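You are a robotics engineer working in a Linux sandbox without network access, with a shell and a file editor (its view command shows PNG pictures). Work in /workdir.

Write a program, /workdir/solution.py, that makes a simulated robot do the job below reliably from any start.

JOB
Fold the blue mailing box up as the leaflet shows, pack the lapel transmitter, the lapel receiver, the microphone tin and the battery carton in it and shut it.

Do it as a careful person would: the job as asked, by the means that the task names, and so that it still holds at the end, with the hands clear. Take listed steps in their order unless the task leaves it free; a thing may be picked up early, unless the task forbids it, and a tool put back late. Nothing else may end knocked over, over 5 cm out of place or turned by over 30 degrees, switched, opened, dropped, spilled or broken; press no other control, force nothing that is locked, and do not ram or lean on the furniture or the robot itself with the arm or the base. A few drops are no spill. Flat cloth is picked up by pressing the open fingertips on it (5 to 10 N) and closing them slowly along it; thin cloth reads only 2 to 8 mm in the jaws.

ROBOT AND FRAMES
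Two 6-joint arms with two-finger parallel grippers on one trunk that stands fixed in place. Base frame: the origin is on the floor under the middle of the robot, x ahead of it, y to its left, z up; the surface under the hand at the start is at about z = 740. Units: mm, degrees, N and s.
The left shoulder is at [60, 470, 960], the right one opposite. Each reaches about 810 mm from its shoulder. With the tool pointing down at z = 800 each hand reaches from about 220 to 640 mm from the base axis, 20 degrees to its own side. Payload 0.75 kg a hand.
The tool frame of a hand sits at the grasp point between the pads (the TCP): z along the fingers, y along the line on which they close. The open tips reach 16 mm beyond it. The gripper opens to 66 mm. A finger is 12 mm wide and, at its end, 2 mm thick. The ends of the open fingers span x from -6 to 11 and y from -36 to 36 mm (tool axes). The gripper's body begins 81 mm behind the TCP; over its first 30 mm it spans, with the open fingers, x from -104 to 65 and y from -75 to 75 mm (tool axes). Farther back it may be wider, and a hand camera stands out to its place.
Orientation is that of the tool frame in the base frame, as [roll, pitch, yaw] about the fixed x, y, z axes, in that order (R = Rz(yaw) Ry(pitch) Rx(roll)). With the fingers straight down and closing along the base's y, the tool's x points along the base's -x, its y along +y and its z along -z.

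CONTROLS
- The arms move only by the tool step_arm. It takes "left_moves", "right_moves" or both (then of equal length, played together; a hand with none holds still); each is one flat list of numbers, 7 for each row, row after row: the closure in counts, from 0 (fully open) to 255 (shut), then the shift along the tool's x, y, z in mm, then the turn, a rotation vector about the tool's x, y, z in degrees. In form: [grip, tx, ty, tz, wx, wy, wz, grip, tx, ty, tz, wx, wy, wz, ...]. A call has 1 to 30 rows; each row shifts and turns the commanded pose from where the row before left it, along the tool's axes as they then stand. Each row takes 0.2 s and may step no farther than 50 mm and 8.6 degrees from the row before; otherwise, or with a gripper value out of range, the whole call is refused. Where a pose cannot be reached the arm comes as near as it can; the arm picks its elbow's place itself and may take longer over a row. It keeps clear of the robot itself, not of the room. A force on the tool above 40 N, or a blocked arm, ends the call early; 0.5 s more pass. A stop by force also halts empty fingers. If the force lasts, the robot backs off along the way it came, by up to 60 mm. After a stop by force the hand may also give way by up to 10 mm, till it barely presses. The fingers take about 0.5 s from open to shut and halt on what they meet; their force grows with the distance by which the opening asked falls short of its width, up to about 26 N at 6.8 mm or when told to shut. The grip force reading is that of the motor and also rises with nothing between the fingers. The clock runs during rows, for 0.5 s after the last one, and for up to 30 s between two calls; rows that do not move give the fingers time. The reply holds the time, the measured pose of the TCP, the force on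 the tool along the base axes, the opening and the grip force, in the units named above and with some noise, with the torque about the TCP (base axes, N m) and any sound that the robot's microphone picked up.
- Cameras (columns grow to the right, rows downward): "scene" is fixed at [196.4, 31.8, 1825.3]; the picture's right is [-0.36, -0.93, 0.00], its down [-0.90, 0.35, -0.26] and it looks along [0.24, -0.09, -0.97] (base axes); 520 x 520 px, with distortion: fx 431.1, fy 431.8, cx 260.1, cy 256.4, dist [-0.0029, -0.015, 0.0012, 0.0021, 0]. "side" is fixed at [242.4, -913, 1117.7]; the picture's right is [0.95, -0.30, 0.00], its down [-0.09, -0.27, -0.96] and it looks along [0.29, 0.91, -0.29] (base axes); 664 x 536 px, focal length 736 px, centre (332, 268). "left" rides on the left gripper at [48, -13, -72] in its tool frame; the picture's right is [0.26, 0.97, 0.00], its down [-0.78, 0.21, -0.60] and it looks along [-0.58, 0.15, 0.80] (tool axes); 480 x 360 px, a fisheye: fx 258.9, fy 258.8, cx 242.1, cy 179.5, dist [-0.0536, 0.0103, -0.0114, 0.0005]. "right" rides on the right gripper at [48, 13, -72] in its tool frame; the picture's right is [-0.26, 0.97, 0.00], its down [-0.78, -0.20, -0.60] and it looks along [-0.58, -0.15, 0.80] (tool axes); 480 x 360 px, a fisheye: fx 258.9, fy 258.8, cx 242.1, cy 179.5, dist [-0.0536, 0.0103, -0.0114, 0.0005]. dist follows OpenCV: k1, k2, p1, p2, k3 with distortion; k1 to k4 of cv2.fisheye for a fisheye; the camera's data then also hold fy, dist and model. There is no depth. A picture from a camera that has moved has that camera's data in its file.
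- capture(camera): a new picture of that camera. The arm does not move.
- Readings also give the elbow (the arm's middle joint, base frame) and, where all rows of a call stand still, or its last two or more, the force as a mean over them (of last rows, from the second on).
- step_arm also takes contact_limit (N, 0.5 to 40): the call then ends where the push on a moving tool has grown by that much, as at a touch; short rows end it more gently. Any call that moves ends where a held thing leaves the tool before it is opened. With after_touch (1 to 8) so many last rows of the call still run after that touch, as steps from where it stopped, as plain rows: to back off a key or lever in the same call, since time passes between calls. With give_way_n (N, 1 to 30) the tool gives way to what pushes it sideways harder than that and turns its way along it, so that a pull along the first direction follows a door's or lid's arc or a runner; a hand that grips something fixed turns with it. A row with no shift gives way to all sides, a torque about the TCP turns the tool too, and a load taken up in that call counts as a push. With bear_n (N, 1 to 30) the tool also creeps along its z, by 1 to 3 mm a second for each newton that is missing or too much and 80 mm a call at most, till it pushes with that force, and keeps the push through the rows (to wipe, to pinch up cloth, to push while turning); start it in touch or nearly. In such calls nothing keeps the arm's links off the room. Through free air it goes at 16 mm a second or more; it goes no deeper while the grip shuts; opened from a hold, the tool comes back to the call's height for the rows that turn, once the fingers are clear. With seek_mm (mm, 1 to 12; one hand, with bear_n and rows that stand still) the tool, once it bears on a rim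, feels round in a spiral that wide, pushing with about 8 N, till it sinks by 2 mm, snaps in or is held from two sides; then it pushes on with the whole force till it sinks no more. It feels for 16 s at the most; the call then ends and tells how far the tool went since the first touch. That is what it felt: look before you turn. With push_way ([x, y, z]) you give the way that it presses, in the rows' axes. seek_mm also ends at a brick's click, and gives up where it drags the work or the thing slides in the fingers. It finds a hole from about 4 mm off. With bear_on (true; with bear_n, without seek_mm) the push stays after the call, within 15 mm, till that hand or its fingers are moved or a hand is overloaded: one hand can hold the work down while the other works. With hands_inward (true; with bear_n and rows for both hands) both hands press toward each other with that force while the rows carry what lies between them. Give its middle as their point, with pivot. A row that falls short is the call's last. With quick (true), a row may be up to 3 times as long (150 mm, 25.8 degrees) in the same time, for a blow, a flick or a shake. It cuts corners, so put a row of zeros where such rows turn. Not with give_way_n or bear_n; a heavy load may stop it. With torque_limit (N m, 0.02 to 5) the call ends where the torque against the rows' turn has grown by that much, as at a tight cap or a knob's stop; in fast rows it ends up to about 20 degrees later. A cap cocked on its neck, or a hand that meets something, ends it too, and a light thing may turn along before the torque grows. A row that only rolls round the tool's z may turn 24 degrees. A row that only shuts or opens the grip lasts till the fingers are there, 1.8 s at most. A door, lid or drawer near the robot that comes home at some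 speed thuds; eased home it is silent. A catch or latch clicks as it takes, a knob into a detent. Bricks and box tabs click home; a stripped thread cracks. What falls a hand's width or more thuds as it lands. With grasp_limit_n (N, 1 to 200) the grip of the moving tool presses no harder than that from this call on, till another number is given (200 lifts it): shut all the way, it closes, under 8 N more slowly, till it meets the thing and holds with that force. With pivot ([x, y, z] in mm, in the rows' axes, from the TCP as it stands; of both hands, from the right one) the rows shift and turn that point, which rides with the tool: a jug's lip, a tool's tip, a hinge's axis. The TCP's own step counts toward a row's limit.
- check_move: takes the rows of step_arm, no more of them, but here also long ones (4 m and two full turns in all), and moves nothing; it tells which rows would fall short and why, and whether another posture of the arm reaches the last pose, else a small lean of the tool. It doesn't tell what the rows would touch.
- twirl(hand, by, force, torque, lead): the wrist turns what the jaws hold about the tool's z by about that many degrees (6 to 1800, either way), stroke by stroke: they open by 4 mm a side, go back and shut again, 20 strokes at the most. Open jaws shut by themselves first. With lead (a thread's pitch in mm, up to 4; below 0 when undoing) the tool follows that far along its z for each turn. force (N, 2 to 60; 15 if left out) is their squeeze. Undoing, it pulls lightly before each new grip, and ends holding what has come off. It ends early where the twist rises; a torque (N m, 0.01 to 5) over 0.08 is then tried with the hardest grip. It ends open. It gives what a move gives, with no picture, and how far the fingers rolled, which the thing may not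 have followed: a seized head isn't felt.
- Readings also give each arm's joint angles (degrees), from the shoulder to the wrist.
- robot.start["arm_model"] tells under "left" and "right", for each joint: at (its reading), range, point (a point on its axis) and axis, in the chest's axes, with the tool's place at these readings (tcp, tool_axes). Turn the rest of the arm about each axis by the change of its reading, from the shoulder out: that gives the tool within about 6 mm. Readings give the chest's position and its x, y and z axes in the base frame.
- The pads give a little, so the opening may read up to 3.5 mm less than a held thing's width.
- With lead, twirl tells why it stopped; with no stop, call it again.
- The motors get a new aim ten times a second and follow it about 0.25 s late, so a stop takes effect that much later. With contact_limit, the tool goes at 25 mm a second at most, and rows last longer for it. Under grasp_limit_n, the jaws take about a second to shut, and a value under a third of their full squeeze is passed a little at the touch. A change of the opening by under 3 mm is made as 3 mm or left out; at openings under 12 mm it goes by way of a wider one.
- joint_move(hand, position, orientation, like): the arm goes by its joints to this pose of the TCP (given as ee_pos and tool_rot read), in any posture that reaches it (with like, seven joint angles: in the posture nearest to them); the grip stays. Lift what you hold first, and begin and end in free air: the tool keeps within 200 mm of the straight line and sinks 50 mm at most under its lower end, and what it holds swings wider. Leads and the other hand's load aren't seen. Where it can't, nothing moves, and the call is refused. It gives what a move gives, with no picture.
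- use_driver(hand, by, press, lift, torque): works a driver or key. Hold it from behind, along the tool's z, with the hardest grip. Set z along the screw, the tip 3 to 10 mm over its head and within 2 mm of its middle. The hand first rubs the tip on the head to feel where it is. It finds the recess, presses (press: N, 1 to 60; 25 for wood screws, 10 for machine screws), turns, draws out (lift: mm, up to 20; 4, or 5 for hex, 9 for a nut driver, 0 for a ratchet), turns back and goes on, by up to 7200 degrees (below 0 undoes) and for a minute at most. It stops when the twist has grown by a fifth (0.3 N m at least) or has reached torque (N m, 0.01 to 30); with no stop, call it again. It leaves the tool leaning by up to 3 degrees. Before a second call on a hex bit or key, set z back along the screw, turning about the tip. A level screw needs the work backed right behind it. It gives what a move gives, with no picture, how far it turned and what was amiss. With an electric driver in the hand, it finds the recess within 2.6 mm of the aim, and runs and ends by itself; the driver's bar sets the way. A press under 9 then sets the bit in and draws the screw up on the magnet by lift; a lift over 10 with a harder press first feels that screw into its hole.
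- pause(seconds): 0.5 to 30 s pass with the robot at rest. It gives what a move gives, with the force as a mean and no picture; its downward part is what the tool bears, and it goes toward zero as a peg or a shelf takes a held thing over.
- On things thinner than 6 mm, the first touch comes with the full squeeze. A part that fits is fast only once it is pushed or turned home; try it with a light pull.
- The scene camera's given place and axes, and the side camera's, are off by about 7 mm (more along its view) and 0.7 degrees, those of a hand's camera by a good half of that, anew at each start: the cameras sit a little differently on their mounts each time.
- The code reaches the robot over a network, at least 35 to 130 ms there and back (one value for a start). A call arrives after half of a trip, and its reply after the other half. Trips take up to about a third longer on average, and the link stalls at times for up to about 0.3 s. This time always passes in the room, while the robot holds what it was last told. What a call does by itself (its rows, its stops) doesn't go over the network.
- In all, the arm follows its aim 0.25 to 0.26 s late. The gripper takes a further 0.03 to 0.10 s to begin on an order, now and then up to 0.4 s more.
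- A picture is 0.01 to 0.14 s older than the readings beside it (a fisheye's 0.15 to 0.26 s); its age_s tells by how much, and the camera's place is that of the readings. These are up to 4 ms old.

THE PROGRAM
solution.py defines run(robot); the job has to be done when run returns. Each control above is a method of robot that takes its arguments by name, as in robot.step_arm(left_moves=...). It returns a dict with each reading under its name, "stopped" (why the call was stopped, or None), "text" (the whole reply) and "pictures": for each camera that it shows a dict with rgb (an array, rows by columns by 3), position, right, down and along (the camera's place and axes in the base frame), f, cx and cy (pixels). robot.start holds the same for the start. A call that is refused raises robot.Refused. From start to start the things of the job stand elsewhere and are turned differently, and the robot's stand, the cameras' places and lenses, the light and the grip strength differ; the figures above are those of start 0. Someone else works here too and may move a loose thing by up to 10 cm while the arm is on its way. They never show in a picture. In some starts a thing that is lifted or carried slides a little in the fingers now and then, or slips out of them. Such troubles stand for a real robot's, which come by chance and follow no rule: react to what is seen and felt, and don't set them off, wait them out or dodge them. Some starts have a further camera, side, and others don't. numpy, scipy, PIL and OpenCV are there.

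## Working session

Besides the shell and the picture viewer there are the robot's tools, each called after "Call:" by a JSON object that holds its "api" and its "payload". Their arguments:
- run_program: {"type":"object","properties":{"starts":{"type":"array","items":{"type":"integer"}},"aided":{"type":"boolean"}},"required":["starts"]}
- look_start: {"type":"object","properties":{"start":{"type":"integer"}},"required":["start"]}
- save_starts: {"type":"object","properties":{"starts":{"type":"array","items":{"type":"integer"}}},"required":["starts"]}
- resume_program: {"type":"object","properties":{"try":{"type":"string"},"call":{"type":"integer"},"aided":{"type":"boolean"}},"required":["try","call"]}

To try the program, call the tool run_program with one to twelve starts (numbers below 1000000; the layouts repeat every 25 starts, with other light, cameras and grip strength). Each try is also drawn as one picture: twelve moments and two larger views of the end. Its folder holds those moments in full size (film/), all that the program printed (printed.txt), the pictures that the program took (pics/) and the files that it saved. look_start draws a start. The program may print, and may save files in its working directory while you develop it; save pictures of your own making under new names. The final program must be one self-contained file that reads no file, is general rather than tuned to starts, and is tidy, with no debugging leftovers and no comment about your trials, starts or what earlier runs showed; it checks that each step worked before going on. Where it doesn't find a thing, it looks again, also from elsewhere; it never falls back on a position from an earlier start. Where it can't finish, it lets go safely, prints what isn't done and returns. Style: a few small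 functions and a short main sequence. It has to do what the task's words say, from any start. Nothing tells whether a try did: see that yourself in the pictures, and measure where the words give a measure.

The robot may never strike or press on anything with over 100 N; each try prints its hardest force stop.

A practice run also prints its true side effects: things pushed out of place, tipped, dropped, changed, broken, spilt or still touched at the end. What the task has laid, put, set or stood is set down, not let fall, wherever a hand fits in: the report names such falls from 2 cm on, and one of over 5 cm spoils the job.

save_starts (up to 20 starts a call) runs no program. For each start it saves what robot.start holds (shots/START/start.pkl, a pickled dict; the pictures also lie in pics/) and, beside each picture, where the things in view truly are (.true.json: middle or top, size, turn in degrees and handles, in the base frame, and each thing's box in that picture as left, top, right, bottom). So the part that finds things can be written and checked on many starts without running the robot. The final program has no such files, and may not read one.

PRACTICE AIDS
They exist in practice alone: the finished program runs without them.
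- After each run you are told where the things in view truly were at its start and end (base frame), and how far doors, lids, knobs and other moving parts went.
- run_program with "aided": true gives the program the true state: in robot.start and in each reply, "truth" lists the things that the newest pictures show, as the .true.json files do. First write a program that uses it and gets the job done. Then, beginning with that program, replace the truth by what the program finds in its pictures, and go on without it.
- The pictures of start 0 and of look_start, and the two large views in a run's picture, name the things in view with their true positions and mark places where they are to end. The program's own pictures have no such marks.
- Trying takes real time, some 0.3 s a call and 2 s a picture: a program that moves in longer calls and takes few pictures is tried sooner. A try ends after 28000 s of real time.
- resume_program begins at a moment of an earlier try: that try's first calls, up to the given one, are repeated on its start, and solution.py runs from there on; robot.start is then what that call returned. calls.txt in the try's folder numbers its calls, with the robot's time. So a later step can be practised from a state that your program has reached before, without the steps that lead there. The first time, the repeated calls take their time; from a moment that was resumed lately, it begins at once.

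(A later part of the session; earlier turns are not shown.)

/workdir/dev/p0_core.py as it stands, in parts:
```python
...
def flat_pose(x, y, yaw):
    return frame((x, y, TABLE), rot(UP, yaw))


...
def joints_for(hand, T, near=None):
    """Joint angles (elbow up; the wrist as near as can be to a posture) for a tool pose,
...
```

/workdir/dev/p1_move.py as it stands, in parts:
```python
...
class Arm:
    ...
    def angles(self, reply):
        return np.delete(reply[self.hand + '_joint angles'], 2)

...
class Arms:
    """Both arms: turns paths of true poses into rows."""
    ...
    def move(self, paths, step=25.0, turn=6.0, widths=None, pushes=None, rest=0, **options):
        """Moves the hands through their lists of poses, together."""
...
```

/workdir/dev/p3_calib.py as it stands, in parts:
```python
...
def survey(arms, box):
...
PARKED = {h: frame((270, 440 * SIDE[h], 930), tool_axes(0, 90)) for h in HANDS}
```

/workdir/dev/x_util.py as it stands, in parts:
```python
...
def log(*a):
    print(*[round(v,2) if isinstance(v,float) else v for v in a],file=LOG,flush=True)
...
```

```bash
cd /workdir; ls; ls dev; ls runs | tail -20; cat dev/p0_core.py
```

```text
__pycache__
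dev
pics
runs
shots
solution.py
start0
base0.py
cam0.py
e1.py
e2.py
e3.py
e4.py
last.sh
mk.sh
mont.py
p0_core.py
p1_move.py
p2_see.py
p3_calib.py
t_ba.py
t_ba2.py
t_calib.py
t_outline.py
t_sysid.py
t_sysid2.py
x_util.py
003_start0
004_start10
004_start2
005_start10
006_start10
007_start10
008_start10
009_start10
010_start10
010_start7
011_start10
import numpy as np
import cv2
from scipy.optimize import least_squares
from scipy.spatial.transform import Rotation

TABLE = 740.0
HANDS = ('left', 'right')
SIDE = {'left': 1, 'right': -1}
UP = np.array([0.0, 0.0, 1.0])


# ---------------------------------------------------------------- geometry

def unit(v):
    v = np.asarray(v, float)
    return v / np.linalg.norm(v)


def rot(axis, degrees):
    return Rotation.from_rotvec(unit(axis) * np.radians(degrees)).as_matrix()


def frame(position=(0, 0, 0), axes=None):
    T = np.eye(4)
    T[:3, 3] = position
    if axes is not None:
        T[:3, :3] = axes
    return T


def inverse(T):
    return frame(-T[:3, :3].T @ T[:3, 3], T[:3, :3].T)


def apply(T, points):
    return np.asarray(points, float) @ T[:3, :3].T + T[:3, 3]


def turn_about(point, axis, degrees):
    R = rot(axis, degrees)
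    return frame(point - R @ np.asarray(point, float), R)


def twist(v):
    """The frame of a shift (mm) and a rotation vector (degrees)."""
    return frame(v[:3], Rotation.from_rotvec(np.radians(v[3:6])).as_matrix())


def untwist(T):
    return np.r_[T[:3, 3], np.degrees(Rotation.from_matrix(T[:3, :3]).as_rotvec())]


def blend(A, B, share):
    return A @ twist(untwist(inverse(A) @ B) * share)


def flat_pose(x, y, yaw):
    return frame((x, y, TABLE), rot(UP, yaw))


def yaw_of(T):
    return np.degrees(np.arctan2(T[1, 0], T[0, 0]))


def wrap(degrees):
    return (degrees + 180) % 360 - 180


def tool_axes(heading, slope, roll=0.0):
    """Fingers pointing towards a compass heading and down by a slope; at roll 0
    they close level, with the camera below and the bracket above them."""
    level = np.array([[0, 0, 1.0], [0, 1, 0], [-1, 0, 0]])
    return rot(UP, heading) @ rot((0, 1, 0), slope) @ level @ rot(UP, roll)


# ---------------------------------------------------------------- cameras

def camera_pose(pic):
    u, _, vt = np.linalg.svd(np.array([pic['right'], pic['down'], pic['along']], float).T)
    return frame(pic['position'], u @ vt)


def project(pic, camera, points):
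    c = apply(inverse(camera), points)
    d = pic.get('dist')
    if pic.get('model') == 'fisheye':
        r = np.hypot(c[..., 0], c[..., 1]) + 1e-9
        t = np.minimum(np.arctan2(r, c[..., 2]), 1.35)
        q = t * t
        s = t * (1 + q * (d[0] + q * (d[1] + q * (d[2] + q * d[3])))) / r
        x, y = c[..., 0] * s, c[..., 1] * s
    else:
        z = np.maximum(c[..., 2], 1.0)
        x, y = c[..., 0] / z, c[..., 1] / z
        if d is not None:
            q = np.minimum(x * x + y * y, 1.5)
            k = 1 + q * (d[0] + q * (d[1] + q * d[4]))
            x, y = (x * k + 2 * d[2] * x * y + d[3] * (q + 2 * x * x),
                    y * k + d[2] * (q + 2 * y * y) + 2 * d[3] * x * y)
    return np.stack([pic['f'] * x + pic['cx'], pic.get('fy', pic['f']) * y + pic['cy']], -1)


def rays(pic, camera, pixels):
    K = np.array([[pic['f'], 0, pic['cx']], [0, pic.get('fy', pic['f']), pic['cy']], [0, 0, 1.0]])
    px = np.asarray(pixels, float).reshape(-1, 1, 2)
    d = np.array(pic.get('dist', np.zeros(5)), float)
    undo = cv2.fisheye.undistortPoints if pic.get('model') == 'fisheye' else cv2.undistortPoints
    xy = undo(px, K, d).reshape(-1, 2)
    v = np.c_[xy, np.ones(len(xy))] @ camera[:3, :3].T
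    return v / np.linalg.norm(v, axis=1, keepdims=True)


def on_plane(pic, camera, pixels, z):
    v = rays(pic, camera, pixels)
    return camera[:3, 3] + v * ((z - camera[2, 3]) / v[:, 2:3])


# ---------------------------------------------------------------- kinematics

LIMITS = np.array([[-175, 175], [-104, 70], [2, 178], [-175, 175], [-105, 126], [-175, 175]], float)
UPPER_ARM, FOREARM, WRIST_TO_TCP = np.hypot(300, 60), 300.0, 199.7
ELBOW_SET = np.degrees(np.arctan2(60, 300))


def links(hand, q):
    """Frames of the six joints and of the tool, at these joint readings."""
    s = SIDE[hand]
    steps = (((60, 470 * s, 960), UP, -s * q[0]), ((0, 0, 0), (0, 1, 0), q[1]),
             ((60, 0, 300), (0, 1, 0), q[2] - 90), ((200, 0, 0), (1, 0, 0), -s * q[3]),
             ((100, 0, 0), (0, 1, 0), q[4]), ((WRIST_TO_TCP, 0, 0), (1, 0, 0), -s * q[5]))
    T, out = np.eye(4), []
    for shift, axis, angle in steps:
        T = T @ frame(shift, rot(axis, angle))
        out.append(T)
    return out + [T @ frame(axes=tool_axes(0, 0))]


def joints_for(hand, T, near=None):
    """Joint angles (elbow up; the wrist as near as can be to a posture) for a tool pose,
    and the reach to spare in mm."""
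    s = SIDE[hand]
    w = T[:3, 3] - WRIST_TO_TCP * T[:3, 2] - (60, 470 * s, 960)
    heading, out, span = np.degrees(np.arctan2(w[1], w[0])), np.hypot(w[0], w[1]), np.linalg.norm(w)
    spare = UPPER_ARM + FOREARM - span
    at_shoulder = np.degrees(np.arccos(np.clip((UPPER_ARM**2 + span**2 - FOREARM**2) / (2 * UPPER_ARM * span), -1, 1)))
    at_elbow = np.degrees(np.arccos(np.clip((UPPER_ARM**2 + FOREARM**2 - span**2) / (2 * UPPER_ARM * FOREARM), -1, 1)))
    lean = 90 - np.degrees(np.arctan2(w[2], out)) - at_shoulder - ELBOW_SET
    bend = 180 - at_elbow + ELBOW_SET
    M = (rot(UP, heading) @ rot((0, 1, 0), lean + bend - 90)).T @ T[:3, :3] @ tool_axes(0, 0).T
    pitch = np.degrees(np.arccos(np.clip(M[0, 0], -1, 1)))
    roll = np.degrees(np.arctan2(M[1, 0], -M[2, 0]))
    spin = np.degrees(np.arctan2(M[0, 1], M[0, 2]))
    if abs(wrap(-s * roll - (0 if near is None else near[3]))) > (120 if near is None else 90):
        roll, pitch, spin = wrap(roll + 180), -pitch, wrap(spin + 180)
    return np.array([-s * heading, lean, bend, -s * roll, pitch, -s * spin]), spare


def block(x, y, z, spacing=12.0):
    """Points on the surface of a block with these spans."""
    axes = [np.linspace(a, b, max(2, int(abs(b - a) / spacing) + 2)) for a, b in (x, y, z)]
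    grid = np.stack(np.meshgrid(*axes, indexing='ij'), -1).reshape(-1, 3)
    return grid[np.any((grid == grid.min(0)) | (grid == grid.max(0)), axis=1)]


FINGER_PROFILE = np.array([[15, -1, 8, 1.2], [0, -6, 11, 7], [-25, -12, 15, 16], [-42, -15, 21, 23],
                           [-50, -16, 24, 26], [-81, -18, 23, 26]], float)


def finger_points():
    """The surface of the finger on the +y side, shut: its section at each z is given by FINGER_PROFILE."""
    points = []
    for z in np.r_[15:-50:-4, -50:-82:-8]:
        x0, x1, thick = (np.interp(-z, -FINGER_PROFILE[:, 0], FINGER_PROFILE[:, k]) for k in (1, 2, 3))
        points.append(block((x0, x1), (0, thick), (z, z), 7.0))
    return np.unique(np.concatenate(points), axis=0)


FINGER = finger_points()
BODY = np.concatenate([block((-22, 24), (-68, 68), (-81, -97)), block((-30, 24), (-32, 32), (-97, -200), 18),
                       block((36, 62), (-24, 24), (-62, -90)), block((-104, -30), (-23, 23), (-84, -135), 15)])


def hand_points(width):
    return np.concatenate([FINGER + (0, width / 2, 0), (FINGER + (0, width / 2, 0)) * (1, -1, 1), BODY])


def arm_balls(hand, q):
    """Centres of balls (some 35 mm in radius) that fill the forearm and the wrist."""
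    frames = links(hand, q)
    return np.concatenate([np.linspace(frames[2][:3, 3], frames[4][:3, 3], 8), [apply(frames[5], (-150, 0, 0))]])


# ---------------------------------------------------------------- the box

CARD = 2.6
HALF_W, HALF_D, WALL = 101.5, 81.5, 53.0


def rectangle(x0, x1, y0, y1):
    return [(x0, y0), (x1, y0), (x1, y1), (x0, y1)]


def symmetric(half):
    return half + [(-x, y) for x, y in reversed(half)]


def blank_panels():
    """Each panel: its parent, a point and the axis of its crease, and its outline on the flat blank.
    The box's x runs along the front wall and its y towards the lid."""
    panels = {
        'base': (None, None, None, rectangle(-HALF_W, HALF_W, -HALF_D, HALF_D)),
        'front': ('base', (0, -81.5), (-1, 0), rectangle(-100.5, 100.5, -134.7, -81.5)),
        'rim': ('front', (0, -134.7), (-1, 0), rectangle(-98.5, 98.5, -141.5, -134.7)),
        'inner': ('rim', (0, -141.5), (-1, 0), symmetric(
            [(98, -141.5), (95, -192.6), (73, -192.6), (72, -195.5), (40, -195.5), (39, -192.6)])),
        'back': ('base', (0, 81.5), (1, 0), rectangle(-100.5, 100.5, 81.5, 134.5)),
        'lid': ('back', (0, 134.5), (1, 0), rectangle(-96, 96, 134.5, 287.5)),
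        'flap': ('lid', (0, 287.5), (1, 0), symmetric([(92, 287.5), (80, 332)]))}
    wing = [(96, 138.5), (110, 146.5), (122, 159), (141, 190.5), (141, 263), (96, 280)]
    ear = [(103.5, 78.5), (152.7, 78.5), (152.7, 119), (142.5, 137.5), (103.5, 137.5)]
    for s, mark in ((1, '+'), (-1, '-')):
        panels['side' + mark] = ('base', (s * HALF_W, 0), (0, -s), rectangle(s * HALF_W, s * 154.5, -78.5, 78.5))
        panels['wing' + mark] = ('lid', (s * 96, 0), (0, -s), [(s * x, y) for x, y in wing])
        for e, end in ((1, 'back'), (-1, 'front')):
            panels[end + ' ear' + mark] = ('side' + mark, (0, e * 78.5), (e, 0), [(s * x, e * y) for x, y in ear])
    return panels


PANELS = blank_panels()


def panel_frames(folds):
    """Where each panel of the blank gets to with the creases folded by these angles."""
    out = {}
    for name, (parent, point, axis, _) in PANELS.items():
        out[name] = np.eye(4) if parent is None else out[parent] @ turn_about(
            np.r_[point, CARD / 2], np.r_[axis, 0], folds.get(name, 0.0))
    return out
```

```bash
cd /workdir; cat dev/p1_move.py; cat dev/x_util.py; cat dev/e3.py; cat dev/mk.sh dev/last.sh
```

```text
# ---------------------------------------------------------------- motion

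LINK_MASSES = ((1, 0.79, (20, 0, 210)), (2, 0.32, (105, 0, 0)), (3, 0.41, (50, 0, 0)),
               (4, 0.115, (46, 0, 10)), (5, 0.85, (75, 0, 20)))


def joint_axes(hand, frames):
    s = -SIDE[hand]
    return np.array([T[:3, :3] @ a for T, a in zip(
        frames, ((0, 0, s), (0, 1, 0), (0, 1, 0), (s, 0, 0), (0, 1, 0), (s, 0, 0)))])


def weight_torques(hand, q):
    frames = links(hand, q)
    axes, out = joint_axes(hand, frames), np.zeros(6)
    for link, mass, centre in LINK_MASSES:
        arms = (apply(frames[link], centre) - np.array([T[:3, 3] for T in frames[:link + 1]])) / 1000
        out[:link + 1] += np.sum(axes[:link + 1] * np.cross(arms, (0, 0, -9.81 * mass)), axis=1)
    return out


def force_torques(hand, q, force):
    frames = links(hand, q)
    arms = (frames[-1][:3, 3] - np.array([T[:3, 3] for T in frames[:6]])) / 1000
    return np.sum(joint_axes(hand, frames) * np.cross(arms, force), axis=1)


SAG = np.array([0, 0.155, 0.07, 0.2, 0.22, 0])
GIVE = np.array([0.5, 0.33, 0.25, 0.8, 0.6, 0])
DRAG = np.array([0.32, 0.16, 0.37, 0.18, 0.09, 0.38])
DRAG_BY_LOAD = np.array([0, 0.067, 0.017, 0.06, 0.03, 0])


class Arm:
    """One arm: its calibration, the pose it was told and the pose that is meant by it."""

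    def __init__(self, hand, start):
        self.hand, self.errors, self.trim = hand, np.zeros(15), np.zeros(6)
        self.grip, self.way, self.push = 0.0, np.zeros(6), np.zeros(3)
        self.mount = inverse(self.reading(start)) @ camera_pose(start['pictures'][hand])
        self.restart(start)
        self.told = frame(self.told[:3, 3] + (0.7, -SIDE[hand], 8.8), tool_axes(0, 90))

    def restart(self, reply):
        self.told, self.meant = self.reading(reply), self.pose(reply)
        self.posture = self.strained = self.angles(reply) + self.errors[:6]
        self.push = np.zeros(3)

    def angles(self, reply):
        return np.delete(reply[self.hand + '_joint angles'], 2)

    def reading(self, reply):
        axes = Rotation.from_euler('xyz', reply[self.hand + '_tool_rot'], degrees=True).as_matrix()
        return frame(reply[self.hand + '_ee_pos'], axes)

    def correction(self, q, errors):
        return frame(errors[6:9]) @ links(self.hand, q + errors[:6])[-1] @ inverse(links(self.hand, q)[-1])

    def pose(self, reply):
        return self.correction(self.angles(reply), self.errors) @ self.reading(reply)

    def camera(self, pic, errors=None):
        e = self.errors if errors is None else errors
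        return self.correction(pic['joints'], e) @ camera_pose(pic) @ twist(e[9:15])

    def joints(self, T, near=None):
        return joints_for(self.hand, frame(-self.errors[6:9]) @ T, near)[0]

    def tool(self, q):
        return frame(self.errors[6:9]) @ links(self.hand, q)[-1]

    def order_for(self, T, push):
        """The pose to tell the arm so that, with its errors, sag and friction, it truly
        gets to T and pushes there with that force."""
        q = self.joints(T, self.posture)
        weight, effort = weight_torques(self.hand, q), force_torques(self.hand, q, push)
        strained = q + GIVE * effort
        self.way = np.clip(self.way + wrap(strained - self.strained) / 0.15, -1, 1)
        self.meant, self.posture, self.strained, self.push = T, q, strained, push
        lead = self.way * (DRAG + DRAG_BY_LOAD * np.abs(weight - effort)) - SAG * weight + self.trim
        return links(self.hand, strained - self.errors[:6] + lead)[-1]


class Arms:
    """Both arms: turns paths of true poses into rows."""

    def __init__(self, robot):
        self.robot, self.last = robot, robot.start
        self.arm = {h: Arm(h, robot.start) for h in HANDS}

    def pose(self, hand):
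        return self.arm[hand].pose(self.last)

    def meant(self, hand):
        return self.arm[hand].meant

    def force(self, hand):
        return np.array(self.last.get(hand + '_mean force', self.last[hand + '_contact_force']))

    def width(self, hand):
        return self.last[hand + '_width']

    def picture(self, camera):
        pic = self.robot.capture(camera=camera)['pictures'][camera]
        if camera in HANDS:
            pic['joints'] = self.arm[camera].angles(self.last)
        return pic

    def send(self, orders, **options):
        moves = {}
        for h, poses in orders.items():
            arm, rows = self.arm[h], []
            for T in poses:
                rows += [arm.grip, *untwist(inverse(arm.told) @ T)]
                arm.told = T
            moves[h + '_moves'] = [float(v) for v in rows]
        self.last = self.robot.step_arm(**moves, **options)
        if self.last['stopped']:
            log('STOP', self.robot._n, self.last['stopped'], [(self.pose(h)[:3, 3], self.arm[h].angles(self.last), self.force(h)) for h in orders])
            for h in orders:
                self.arm[h].restart(self.last)
        return self.last['stopped']

    def move(self, paths, step=25.0, turn=6.0, widths=None, pushes=None, rest=0, **options):
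        """Moves the hands through their lists of poses, together."""
        paths = {h: [p] if isinstance(p, np.ndarray) else list(p) for h, p in paths.items()}
        for h, width in (widths or {}).items():
            self.arm[h].grip = float(np.clip(255 * (1 - width / 66), 0, 255))
            paths.setdefault(h, [self.meant(h)])
        pushes = {h: np.asarray(f, float) for h, f in (pushes or {}).items()}
        for h in pushes:
            paths.setdefault(h, [self.meant(h)])
        orders = {h: [] for h in paths}
        for i in range(max(len(p) for p in paths.values())):
            legs = {h: (self.meant(h), p[min(i, len(p) - 1)]) for h, p in paths.items()}
            gaps = [untwist(inverse(a) @ b) for a, b in legs.values()]
            n = int(max(max(np.linalg.norm(g[:3]) / step, np.linalg.norm(g[3:]) / turn) for g in gaps)) + 1
            n = max(n, 3) if pushes and i == 0 else n
            for h, (a, b) in legs.items():
                f, g = self.arm[h].push, pushes.get(h, self.arm[h].push)
                orders[h] += [self.arm[h].order_for(blend(a, b, k / n), f + (g - f) * k / n) for k in range(1, n + 1)]
        orders = self.within_row_limits({h: o + o[-1:] * rest for h, o in orders.items()})
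        for first in range(0, len(next(iter(orders.values()))), 30):
            if self.send({h: o[first:first + 30] for h, o in orders.items()}, **options):
                return self.last['stopped']
        return None

    def travel(self, goals, clear=TABLE + 130, **options):
        """A long move by the joints, with the TCP kept above a height on the way."""
        paths = {}
        for h, goal in goals.items():
            ends = [frame((0, 0, max(0, clear - T[2, 3]))) @ T for T in (self.meant(h), goal)]
            a, b = self.arm[h].joints(ends[0], self.arm[h].posture), self.arm[h].joints(ends[1])
            paths[h] = [self.arm[h].tool(a + (b - a) * t) for t in np.linspace(0, 1, 13)] + [goal]
        return self.move(paths, step=40, turn=8, **options)

    def within_row_limits(self, orders):
        out = {h: [self.arm[h].told] for h in orders}
        for poses in zip(*orders.values()):
            legs = [(out[h][-1], T) for h, T in zip(orders, poses)]
            gaps = [untwist(inverse(a) @ b) for a, b in legs]
            n = int(max(max(np.linalg.norm(g[:3]) / 48, np.linalg.norm(g[3:]) / 8.3) for g in gaps)) + 1
            for h, (a, b) in zip(orders, legs):
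                out[h] += [blend(a, b, k / n) for k in range(1, n + 1)]
        return {h: o[1:] for h, o in out.items()}

import pickle
np.set_printoptions(precision=1,suppress=True,linewidth=200)
def truth(r):
    return {t['name'].replace('blue mailing box','box').replace('box ',''):t for t in r.get('truth',[])}
def true_box(r):
    t=truth(r)['box']; return flat_pose(t['centre'][0],t['centre'][1],t['yaw'])
def angles(r):
    t=truth(r); b=t.get('box',{})
    return 'box %s yaw %s tilt %s '%(b.get('centre'),b.get('yaw'),b.get('tilt'))+' '.join('%s=%d'%(k.replace('left','L').replace('right','R').replace(' ','_'),v['now']) for k,v in sorted(t.items()) if 'now' in v and abs(v['now'])>0.5)
LOG=open('log.txt','a')
def log(*a):
    print(*[round(v,2) if isinstance(v,float) else v for v in a],file=LOG,flush=True)
def tip(A,h,side=0):
    return apply(A.pose(h),(3,side*(A.width(h)/2),15))
def snap(A,tag,cams=('side',),B=None):
    t={}
    for c in cams:
        r=A.robot.capture(camera=c); t.update({x['name']:x for x in r.get('truth',[])})
        cv2.imwrite('s_%03d_%s_%s.png'%(len([f for f in __import__('os').listdir('.') if f.startswith('s_')]),tag.replace(' ','_'),c),r['pictures'][c]['rgb'][...,::-1])
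    log('##',tag,angles({'truth':list(t.values())}))
    return {'truth':list(t.values())}
def stat(A,h,B,side=0):
    log('   ',h,'tip',apply(inverse(B),tip(A,h,side)),'err',A.pose(h)[:3,3]-A.meant(h)[:3,3],'F',A.force(h),'w',A.width(h),A.last['stopped'] or '')
def save(A,name,**kw):
    pickle.dump(({h:a.__dict__ for h,a in A.arm.items()},kw),open(name+'.pkl','wb')); log('saved',name,'call',A.robot._n)

def restore(robot,path):
    A=Arms.__new__(Arms); A.robot,A.last=robot,robot.start; A.arm={}
    d,kw=pickle.load(open(path,'rb'))
    for h in HANDS: A.arm[h]=Arm.__new__(Arm); A.arm[h].__dict__.update(d[h])
    if 'left_ee_pos' not in A.last: A.last=robot.pause(seconds=0.5)
    return A,kw
def at_tip(B,p,axes,side=0,w=0):
    R=B[:3,:3]@axes
    return frame(apply(B,p)-R@np.array([3,side*w/2,15.]),R)
def run(robot):
    A=Arms(robot); B=flat_pose(388,-31,0.8)
    A.move(PARKED); survey(A,B); save(A,'cal')
    hold=tool_axes(60,60,0)
    A.travel({'right':at_tip(B,(0,40,60),hold)},widths={'right':0})
    A.move({'right':at_tip(B,(0,40,5),hold)},step=8,rest=2); stat(A,'right',B)
    for f in (8,16,24):
        A.move({'right':at_tip(B,(0,40,3),hold)},pushes={'right':(0,0,-f)},rest=2); stat(A,'right',B)
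    save(A,'held')
    for slope,N in ((75,6),(75,12),(55,8),(25,8)):
        sc=tool_axes(-90,slope,90)
        side=1 if sc[2,1]<0 else -1
        P=lambda y,z:at_tip(B,(0,y,z),sc,side,66)
        A.travel({'left':P(345,40)},clear=TABLE+60)
        A.move({'left':P(345,5)},step=8,rest=2); stat(A,'left',B,side)
        A.move({'left':P(345,0.5)},pushes={'left':(0,0,-2)},step=2,rest=2); stat(A,'left',B,side)
        A.move({'left':P(334,0.5)},step=3,rest=2); stat(A,'left',B,side)
        A.move({},pushes={'left':(0,-N,-1)},rest=2); stat(A,'left',B,side)
        for z in (2,5,10):
            A.move({'left':P(334,z)},pushes={'left':(0,-N,0)},step=1,rest=2); stat(A,'left',B,side)
            snap(A,'s%d z%d'%(slope,z),('side',))
        A.move({'left':P(360,30)},pushes={'left':(0,0,0)},step=10,rest=2)
        snap(A,'free',('side',))
#!/bin/bash
cd /workdir; cat dev/p[0-9]*.py dev/x_util.py "$@" > solution.py; python3 -m py_compile solution.py
#!/bin/bash
ls -d /workdir/runs/* | sort -V | tail -1
```

```bash
cd /workdir; cat dev/p2_see.py dev/p3_calib.py
```

```text
# ---------------------------------------------------------------- seeing the box

def blueness(rgb):
    """Above 0 on the blue card, below 0 on wood."""
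    v = rgb.astype(np.float32)
    return (v[..., 2] - v[..., 0]) / (v[..., 2] + v[..., 0] + 20)


def sample(image, pixels):
    px = np.asarray(pixels, np.float32)
    flat = px.reshape(-1, px.shape[-2], 2)
    out = cv2.remap(image, flat[..., 0], flat[..., 1], cv2.INTER_LINEAR, borderMode=cv2.BORDER_CONSTANT)
    return out.reshape(px.shape[:-1] + image.shape[2:])


def outline_samples(spacing=7.0):
    """Points along the panels' borders: panel, place on the blank, and direction of the border."""
    names, points, along = [], [], []
    for name, (_, _, _, outline) in PANELS.items():
        corners = np.array(outline, float)
        for a, b in zip(corners, np.roll(corners, -1, axis=0)):
            n = max(1, int(np.linalg.norm(b - a) / spacing))
            for k in range(n):
                names.append(name)
                points.append(a + (b - a) * (k + 0.5) / n)
                along.append(unit(b - a))
    return np.array(names), np.array(points), np.array(along)


EDGE_PANEL, EDGE_POINT, EDGE_ALONG = outline_samples()


def edge_points(folds):
    """The borders' points on the card's two faces, and points a little further along, in the box's frame."""
    frames = panel_frames(folds)
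    T = np.array([frames[n] for n in EDGE_PANEL])
    middle = np.einsum('nij,nj->ni', T[:, :3, :2], EDGE_POINT) + T[:, :3, 3] + T[:, :3, 2] * CARD / 2
    return middle, np.einsum('nij,nj->ni', T[:, :3, :2], EDGE_ALONG), T[:, :3, 2] * CARD / 2


def silhouette(pic, camera, folds, scale=2):
    """The box's mask in a picture, with the camera given in the box's frame."""
    h, w = pic['rgb'].shape[:2]
    mask = np.zeros((h * scale, w * scale), np.uint8)
    middle, _, half = edge_points(folds)
    for name, T in panel_frames(folds).items():
        corners = np.array(PANELS[name][3], float)
        border = np.concatenate([np.linspace(a, b, 10, endpoint=False) for a, b in zip(corners, np.roll(corners, -1, 0))])
        for z in (0, CARD):
            px = project(pic, camera, apply(T, np.c_[border, np.full(len(border), z)]))
            cv2.fillPoly(mask, [np.round(np.clip((px + 0.5) * scale - 0.5, -5000, 5000) * 8).astype(np.int32)], 1, shift=3)
    return cv2.resize(mask.astype(np.float32), (w, h), interpolation=cv2.INTER_AREA)


def match_edges(pic, camera, folds, reach):
    """For the points of the box's silhouette: where card turns to wood near them.
    Gives their numbers, the face they lie on, the picture's normals and the pixels found."""
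    middle, along, half = edge_points(folds)
    px = project(pic, camera, middle)
    tangent = project(pic, camera, middle + along) - px
    normal = np.c_[tangent[:, 1], -tangent[:, 0]] / (np.linalg.norm(tangent, axis=1, keepdims=True) + 1e-9)
    face = np.sum((project(pic, camera, middle + half) - px) * normal, axis=1)
    mask = silhouette(pic, camera, folds)
    probe = (np.abs(face)[:, None] + np.array([2.0, 4.0, 7.0]))[..., None] * normal[:, None]
    ahead, behind = sample(mask, px[:, None] + probe), sample(mask, px[:, None] - probe)
    out = np.where(ahead.max(1) < 0.3, 1, 0) - np.where(behind.max(1) < 0.3, 1, 0)
    normal = normal * out[:, None]
    start = px + np.abs(face)[:, None] * normal
    steps = np.arange(-reach - 4, reach + 4.01, 0.5)
    rgb = sample(pic['rgb'].astype(np.float32), start[:, None] + steps[None, :, None] * normal[:, None])
    blue, light = blueness(rgb), rgb.max(axis=2)
    card, wood = (blue > 0.1) & (light > 30), (blue < -0.04) & (light > 70)
    edge = card[:, :-14] & card[:, 2:-12] & wood[:, 12:-2] & wood[:, 14:]
    red = rgb[..., 0]
    rise = np.where(edge, red[:, 9:-5] - red[:, 5:-9], 0) * np.exp(-0.5 * (steps[7:-7] / (0.8 * reach + 1))**2)
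    best = rise.argmax(axis=1)
    good = np.flatnonzero((out != 0) & (rise.max(axis=1) > 8) & (apply(inverse(camera), middle)[:, 2] > 25))
    window = red[good[:, None], best[good, None] + np.arange(15)]
    low, high = window[:, :3].mean(1, keepdims=True), window[:, -3:].mean(1, keepdims=True)
    share = np.clip((window - low) / np.maximum(high - low, 1), 0, 1)
    offset = steps[best[good] + 14] + 0.25 - 0.5 * share.sum(axis=1)
    return good, np.sign(face * out)[good], normal[good], start[good] + offset[:, None] * normal[good]


def edge_errors(pic, camera, folds, match):
    good, face, normal, found = match
    middle, _, half = edge_points(folds)
    return np.sum((project(pic, camera, middle[good] + face[:, None] * half[good]) - found) * normal, axis=1)


# ---------------------------------------------------------------- calibration

ERROR_SIZES = np.r_[0.4, 0.5, 0.6, 1.0, 2.5, 3.5, 6, 6, 4, 3, 3, 4, 0.4, 0.4, 0.4]


def calibrate(arm, pics, box):
    """Fits the arm's joint offsets, base place and camera mount to its pictures of the flat blank."""
    x = arm.errors / ERROR_SIZES
    for reach in (40, 25, 12, 6, 3):
        cameras = [inverse(box) @ arm.camera(p, x * ERROR_SIZES) for p in pics]
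        matches = [match_edges(p, c, {}, reach) for p, c in zip(pics, cameras)]
        middle, _, half = edge_points({})
        points = [apply(box, middle[m[0]] + m[1][:, None] * half[m[0]]) for m in matches]

        def errors(x):
            return np.concatenate([np.sum((project(p, arm.camera(p, x * ERROR_SIZES), P) - m[3]) * m[2], axis=1)
                                   for p, P, m in zip(pics, points, matches)] + [x * 0.7])
        fit = least_squares(errors, x, loss='soft_l1' if reach > 10 else 'cauchy', f_scale=max(0.7, reach / 8), max_nfev=8)
        x = fit.x
    arm.errors = x * ERROR_SIZES
    return np.median(np.abs(fit.fun)), len(fit.fun)


def survey(arms, box):
    for h in HANDS:
        s, pics = SIDE[h], []
        shoulder = np.array([60, 470 * s])
        centre = apply(box, (0, 60, 0))[:2]
        heading = np.degrees(np.arctan2(*(centre - shoulder)[::-1]))
        for back, height, turn, slope, roll in ((40, 200, 0, 55, 0), (60, 120, -25 * s, 50, -60 * s), (40, 130, 0, 80, -90 * s),
                                                (0, 100, 0, 50, 0), (40, 130, 0, 75, 90 * s), (20, 150, 25 * s, 50, 60 * s)):
            axes = tool_axes(heading + turn, slope, roll)
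            T = frame(np.r_[centre - back * unit(np.r_[axes[:2, 2]]), TABLE + height], axes)
            while joints_for(h, T)[1] < 15:
                T[:2, 3] -= 10 * unit(centre - shoulder)
            arms.travel({h: T}, clear=TABLE + 80, rest=2)
            pics.append(arms.picture(h))
        arms.travel({h: PARKED[h]})
        log('calib', h, calibrate(arms.arm[h], pics, box), arms.arm[h].errors)
        arm = arms.arm[h]
        arm.meant, arm.posture = arms.pose(h), arm.joints(arms.pose(h))
        arm.strained = arm.posture


PARKED = {h: frame((270, 440 * SIDE[h], 930), tool_axes(0, 90)) for h in HANDS}
```

View /workdir/start0/pics/000_side.png

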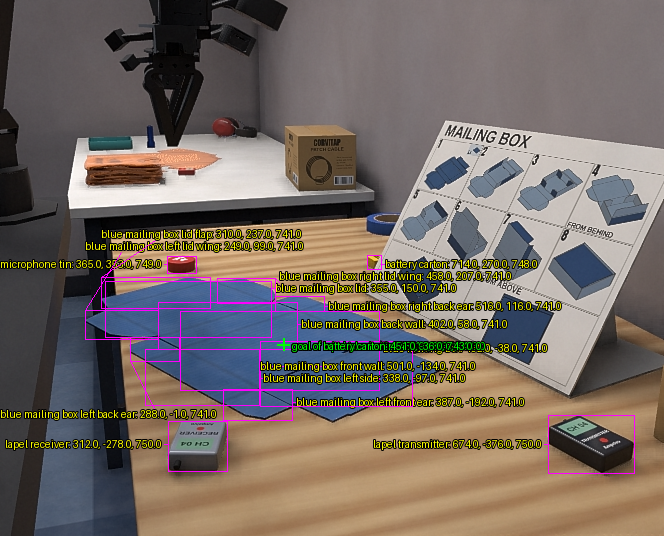

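View /workdir/start0/pics/000_scene.png

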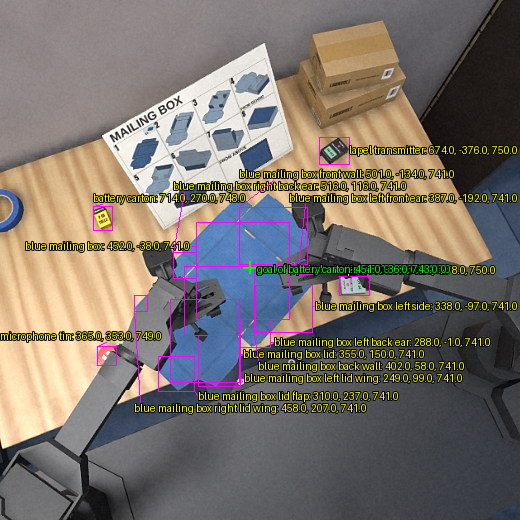

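```bash
cd /workdir; cat dev/e4.py; cat runs/011_start10/log.txt | cut -c1-220; ls runs/011_start10 runs/011_start10/film; cat runs/011_start10/calls.txt | cut -c1-200 | head -50; cat shots/0/pics/*scene*.true.json | head -c 5000
```

```text
def run(robot):
    A=Arms(robot); rng=np.random.default_rng(1); rec=[]
    send=A.send
    def spy(orders,**o):
        s=send(orders,**o); rec.append((orders,{k:v for k,v in A.last.items() if k not in('pictures','truth')})); return s
    A.send=spy
    for c in range(8):
        goal={}
        for h in HANDS:
            while True:
                T=frame((rng.uniform(300,520),rng.uniform(130,330)*SIDE[h],rng.uniform(830,880)),tool_axes(-SIDE[h]*rng.uniform(10,100),rng.uniform(35,90),rng.uniform(-90,90)))
                q,sp=joints_for(h,T)
                if sp>15 and q[4]>25 and abs(q[3])<90 and abs(q[5])<130 and q[1]<60: break
            goal[h]=T
        A.travel(goal,rest=2)
        for k in range(9):
            sc=rng.choice([.15,.4,1])
            A.move({h:frame(rng.uniform(-20,20,3)*sc)@goal[h]@twist(np.r_[0,0,0,rng.uniform(-5,5,3)*sc]) for h in HANDS},step=rng.choice([3,6,12]),turn=2,rest=rng.choice([0,2]))
    pickle.dump(({k:v for k,v in robot.start.items() if k not in('pictures','truth')},rec),open('sysid.pkl','wb'))
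calib left (np.float64(0.23130235673731983), 528) [  0.1  -0.2   0.2   0.   -3.4   2.6 -10.6   2.4  -1.4   1.7   0.5   4.9   0.1   0.2   0. ]
calib right (np.float64(0.17647504652748658), 517) [-0.2  0.  -0.   0.9  1.2 -4.9  5.   0.5  0.5  2.   0.2 -0.9 -0.3 -0.1 -0.1]
saved cal call 28
    right tip [-4.1 41.9  7. ] err [-4.2  1.7  1.9] F [-5.2 -5.7  4.4] w 0.0 
    right tip [-3.9 42.4  6.5] err [-4.   2.2  3.5] F [-1.4 -1.8 14.7] w 0.0 
    right tip [-3.8 42.5  6.3] err [-3.8  2.3  3.3] F [-1.  -0.8 22.9] w 0.0 
    right tip [-3.8 42.6  6. ] err [-3.9  2.4  2.9] F [-4.7 -5.6 35. ] w 0.0 
saved held call 33
    left tip [ -3.3 345.7  22.6] err [-2.2  0.2 17. ] F [-2.3  1.5  2.3] w 65.9 
    left tip [ -3.9 345.7  16.7] err [-2.6  0.1 15.6] F [1.5 0.3 3.1] w 65.9 
    left tip [ -1.8 334.9  17.2] err [-0.6  0.3 16.1] F [-5.2  3.1  2.1] w 65.9 
    left tip [ -1.4 326.3  19.5] err [-0.2 -8.  18.6] F [ 0.5  0.7 -3.4] w 65.9 
    left tip [ -0.7 325.6  21.6] err [ 0.2 -8.7 19.2] F [-0.  1. -5.] w 65.9 
## s75 z2 box [388.0, -31.0, 741.0] yaw 1.0 tilt 0 
    left tip [ -0.8 325.5  24.5] err [ 0.1 -8.8 19.2] F [ 0.9 -0.1 -5.4] w 65.9 
## s75 z5 box [388.0, -31.0, 741.0] yaw 1.0 tilt 0 
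    left tip [ -1.  325.4  29.1] err [-0.2 -9.  18.8] F [-0.   1.1 -5.3] w 65.9 
## s75 z10 box [388.0, -31.0, 741.0] yaw 1.0 tilt 0 
## free box [388.0, -31.0, 741.0] yaw 1.0 tilt 0 
    left tip [ -2.7 345.   23. ] err [-1.5 -0.5 17.4] F [1.4 0.2 3.1] w 65.9 
    left tip [ -5.  346.3  16.5] err [-3.7  0.6 15.3] F [-0.3  0.3  2.7] w 65.9 
    left tip [ -2.1 335.7  17. ] err [-0.9  1.1 15.9] F [-5.2  3.1  2.2] w 65.9 
    left tip [ -1.6 318.1  21.5] err [ -0.9 -16.   20.8] F [-0.4  1.  -4.5] w 65.9 
    left tip [ -1.6 317.2  23.3] err [ -0.8 -16.9  21.2] F [-0.5  0.8 -5.3] w 65.9 
## s75 z2 box [388.0, -31.0, 741.0] yaw 1.0 tilt 0 
    left tip [ -0.5 317.7  26.1] err [ -0.1 -16.4  21. ] F [-0.2  0.9 -5.3] w 65.9 
## s75 z5 box [388.0, -31.0, 741.0] yaw 1.0 tilt 0 
    left tip [ -0.5 317.2  31.2] err [ -0.1 -16.9  21.1] F [ 1.4  0.  -5.3] w 65.9 
## s75 z10 box [388.0, -31.0, 741.0] yaw 1.0 tilt 0 
## free box [388.0, -31.0, 741.0] yaw 1.0 tilt 0 
    left tip [  0.9 347.2  22.8] err [ 1.5  1.6 17.4] F [ 0.  -0.4  3.2] w 65.9 
    left tip [ -1.  348.5  15.5] err [-0.1  2.7 14.6] F [ 0.1 -0.1  3.1] w 65.9 
    left tip [ -0.3 335.2  16.1] err [ 0.8  0.4 15.2] F [-4.7  2.2  2.5] w 65.9 
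    left tip [ -3.4 324.1  18.5] err [ -2.3 -10.3  17.8] F [ 0.6  0.7 -4.8] w 65.9 
    left tip [ -2.3 323.5  21.7] err [ -1.5 -10.8  19.5] F [-0.4  0.5 -5. ] w 65.9 
## s55 z2 box [389.0, -31.0, 741.0] yaw 1.0 tilt 0 
    left tip [ -1.  323.4  25.4] err [ -0.6 -10.8  20.3] F [ 2.4 -0.2 -5.3] w 65.9 
## s55 z5 box [389.0, -31.0, 741.0] yaw 1.0 tilt 0 
    left tip [ -0.4 322.8  30.3] err [ -0.1 -11.3  20.2] F [ 4.3 -0.9 -5.4] w 65.9 
## s55 z10 box [389.0, -31.0, 741.0] yaw 1.0 tilt 0 
## free box [389.0, -31.0, 741.0] yaw 1.0 tilt 0 
    left tip [  0.9 346.4  23. ] err [ 1.   0.7 17.9] F [-3.9 -0.6  4.1] w 65.9 
    left tip [ -0.1 347.1  16.7] err [ 0.   1.4 16.2] F [-3.7 -0.6  4.2] w 65.9 
    left tip [  0.3 335.3  15.7] err [ 0.4  0.4 15.2] F [-0.9  1.   1.9] w 65.9 
    left tip [ -4.2 326.   16.9] err [-3.9 -8.7 16.4] F [-0.4  0.8 -2.1] w 65.9 
    left tip [ -2.9 325.2  20.8] err [-2.6 -9.3 18.7] F [ 2.7  0.6 -5.8] w 65.9 
## s25 z2 box [389.0, -30.0, 741.0] yaw 1.0 tilt 0 
    left tip [ -5.3 325.   24.9] err [-4.7 -9.5 19.9] F [ 2.4  0.9 -5.1] w 65.9 
## s25 z5 box [389.0, -30.0, 741.0] yaw 1.0 tilt 0 
    left tip [ -5.7 325.   29. ] err [-5.3 -9.6 19. ] F [ 3.7  0.4 -6.5] w 65.9 
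## s25 z10 box [389.0, -30.0, 741.0] yaw 1.0 tilt 0 
## free box [389.0, -30.0, 741.0] yaw 1.0 tilt 0 
runs/011_start10:
cal.pkl
calls.txt
film
film.png
held.pkl
log.txt
pics
printed.txt
s_000_s75_z2_side.png
s_001_s75_z5_side.png
s_002_s75_z10_side.png
s_003_free_side.png
s_004_s75_z2_side.png
s_005_s75_z5_side.png
s_006_s75_z10_side.png
s_007_free_side.png
s_008_s55_z2_side.png
s_009_s55_z5_side.png
s_010_s55_z10_side.png
s_011_free_side.png
s_012_s25_z2_side.png
s_013_s25_z5_side.png
s_014_s25_z10_side.png
s_015_free_side.png
solution.py

runs/011_start10/film:
00_0s.png
01_15s.png
02_31s.png
03_45s.png
04_62s.png
05_74s.png
06_88s.png
07_99s.png
08_111s.png
09_126s.png
10_142s.png
11_156s.png
1 3.4 s step_arm
2 7.2 s step_arm
3 7.2 s capture
4 11.0 s step_arm
5 11.1 s capture
6 14.8 s step_arm
7 14.9 s capture
8 18.9 s step_arm
9 19.0 s capture
10 22.7 s step_arm
11 22.8 s capture
12 26.6 s step_arm
13 26.6 s capture
14 31.4 s step_arm
15 37.7 s step_arm
16 37.8 s capture
17 41.5 s step_arm
18 41.6 s capture
19 45.4 s step_arm
20 45.5 s capture
21 49.4 s step_arm
22 49.5 s capture
23 53.3 s step_arm
24 53.3 s capture
25 57.1 s step_arm
26 57.2 s capture
27 62.4 s step_arm
28 68.7 s step_arm
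29 71.1 s step_arm
30 72.7 s step_arm
31 74.2 s step_arm
32 75.8 s step_arm
33 81.8 s step_arm
34 83.2 s step_arm
35 84.7 s step_arm
36 86.5 s step_arm
37 88.0 s step_arm
38 89.6 s step_arm
39 89.7 s capture
40 91.5 s step_arm
41 91.5 s capture
42 93.5 s step_arm
43 93.6 s capture
44 95.4 s step_arm
45 95.4 s capture
46 98.8 s step_arm
47 100.8 s step_arm
48 102.4 s step_arm
49 104.1 s step_arm
50 105.7 s step_arm
{"time_s": 0.0, "things": [{"name": "blue mailing box", "centre": [452.0, -38.0, 741.0], "size": [203.0, 163.0, 3.0], "yaw": 27.0, "tilt": 0, "foot_top_z": [740.0, 743.0], "box": [196, 222, 289, 319]}, {"name": "lapel transmitter", "centre": [674.0, -376.0, 750.0], "size": [46.0, 75.0, 20.0], "yaw": 16.0, "tilt": 0, "foot_top_z": [740.0, 760.0], "box": [319, 137, 349, 164]}, {"name": "blue mailing box inside", "top": [451.0, -36.0, 743.0], "size": [176.0, 126.0], "yaw": 27.0}, {"name": "lapel receiver", "centre": [312.0, -278.0, 750.0], "size": [46.0, 71.0, 20.0], "yaw": 162.0, "tilt": 0, "foot_top_z": [740.0, 760.0], "box": [339, 276, 369, 295]}, {"name": "microphone tin", "centre": [365.0, 353.0, 749.0], "size": [49.0, 49.0, 19.0], "yaw": 36.0, "tilt": 0, "foot_top_z": [740.0, 759.0], "box": [97, 346, 116, 365]}, {"name": "battery carton", "centre": [714.0, 270.0, 748.0], "size": [31.0, 54.0, 17.0], "yaw": -85.0, "tilt": 0, "foot_top_z": [740.0, 757.0], "box": [93, 206, 112, 230]}, {"name": "blue mailing box lid", "centre": [355.0, 150.0, 741.0], "moves": "turns", "axis": [0.89, 0.46, 0.0], "pivot": [390.0, 82.0, 741.0], "now": -0.0, "shut_open": [90.0, 0.0], "box": [170, 299, 239, 382]}, {"name": "blue mailing box back wall", "centre": [402.0, 58.0, 741.0], "moves": "turns", "axis": [0.89, 0.46, 0.0], "pivot": [414.0, 35.0, 741.0], "now": -0.0, "shut_open":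 [90.0, 0.0], "box": [184, 266, 254, 335]}, {"name": "blue mailing box left lid wing", "centre": [249.0, 99.0, 741.0], "handles": [[228.0, 102.0, 741.0]], "moves": "turns", "axis": [-0.46, 0.89, 0.0], "pivot": [268.0, 105.0, 741.0], "now": 0.0, "shut_open": [90.0, 0.0], "box": [198, 335, 240, 386]}, {"name": "blue mailing box left back ear", "centre": [288.0, -1.0, 741.0], "handles": [[287.0, 24.0, 741.0]], "moves": "turns", "axis": [0.89, 0.46, 0.0], "pivot": [301.0, -27.0, 741.0], "now": 0.0, "shut_open": [90.0, 0.0], "box": [240, 319, 270, 347]}, {"name": "blue mailing box lid flap", "centre": [310.0, 237.0, 741.0], "handles": [[303.0, 251.0, 741.0]], "moves": "turns", "axis": [0.89, 0.46, 0.0], "pivot": [320.0, 218.0, 741.0], "now": 0.0, "shut_open": [90.0, 0.0], "box": [158, 356, 194, 391]}, {"name": "blue mailing box left side", "centre": [338.0, -97.0, 741.0], "moves": "turns", "axis": [-0.46, 0.89, 0.0], "pivot": [361.0, -84.0, 741.0], "now": 0.0, "shut_open": [90.0, 0.0], "box": [255, 285, 312, 332]}, {"name": "blue mailing box left front ear", "centre": [387.0, -192.0, 741.0], "handles": [[407.0, -208.0, 741.0]], "moves": "turns", "axis": [-0.89, -0.46, 0.0], "pivot": [373.0, -166.0, 741.0], "now": -0.0, "shut_open": [90.0, 0.0], "box": [298, 267, 312, 274]}, {"name": "blue mailing box right lid wing", "centre": [458.0, 207.0, 741.0], "handles": [[467.0, 225.0, 741.0]], "moves": "turns", "axis": [0.46, -0.89, 0.0], "pivot": [441.0, 194.0, 741.0], "now": 0.0, "shut_open": [90.0, 0.0], "box": [134, 295, 147, 311]}, {"name": "blue mailing box right back ear", "centre": [516.0, 116.0, 741.0], "handles": [[502.0, 134.0, 741.0]], "moves": "turns", "axis": [0.89, 0.46, 0.0], "pivot": [530.0, 91.0, 741.0], "now": 0.0, "shut_open": [90.0, 0.0], "box": [173, 252, 196, 278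]}, {"name": "blue mailing box front wall", "centre": [501.0, -134.0, 741.0], "moves": "turns", "axis": [-0.89, -0.46, 0.0], "pivot": [489.0, -110.0, 741.0], "now": -0.0, "shut_open": [90.0, 0.0], "box": [239, 207, 307, 264]}]}
```

```bash
cd /workdir; cat > dev/e5.py <<'E'
def run(robot):
    A=Arms(robot); B=flat_pose(388,-31,0.8)
    send=A.send
    def spy(orders,**o):
        s=send(orders,**o)
        for h in orders:
            a=A.arm[h]; qt=joints_for(h,a.told,a.angles(A.last))[0]
            qs=np.array([joints_for(h,T,a.angles(A.last))[0] for T in orders[h]])
            log(robot._n,h,'told-read',qt-a.angles(A.last),'q',a.angles(A.last),'min',qs.min(0),'max',qs.max(0),'spare',min(joints_for(h,T)[1] for T in orders[h]))
        if robot._n<16: log('    ',A.last['text'][:300].replace('\n',' | '))
        return s
    A.send=spy
    A.move(PARKED); survey(A,B)
    log(A.last['text'])
E
dev/mk.sh dev/e5.py
```

```text
(no output)
```

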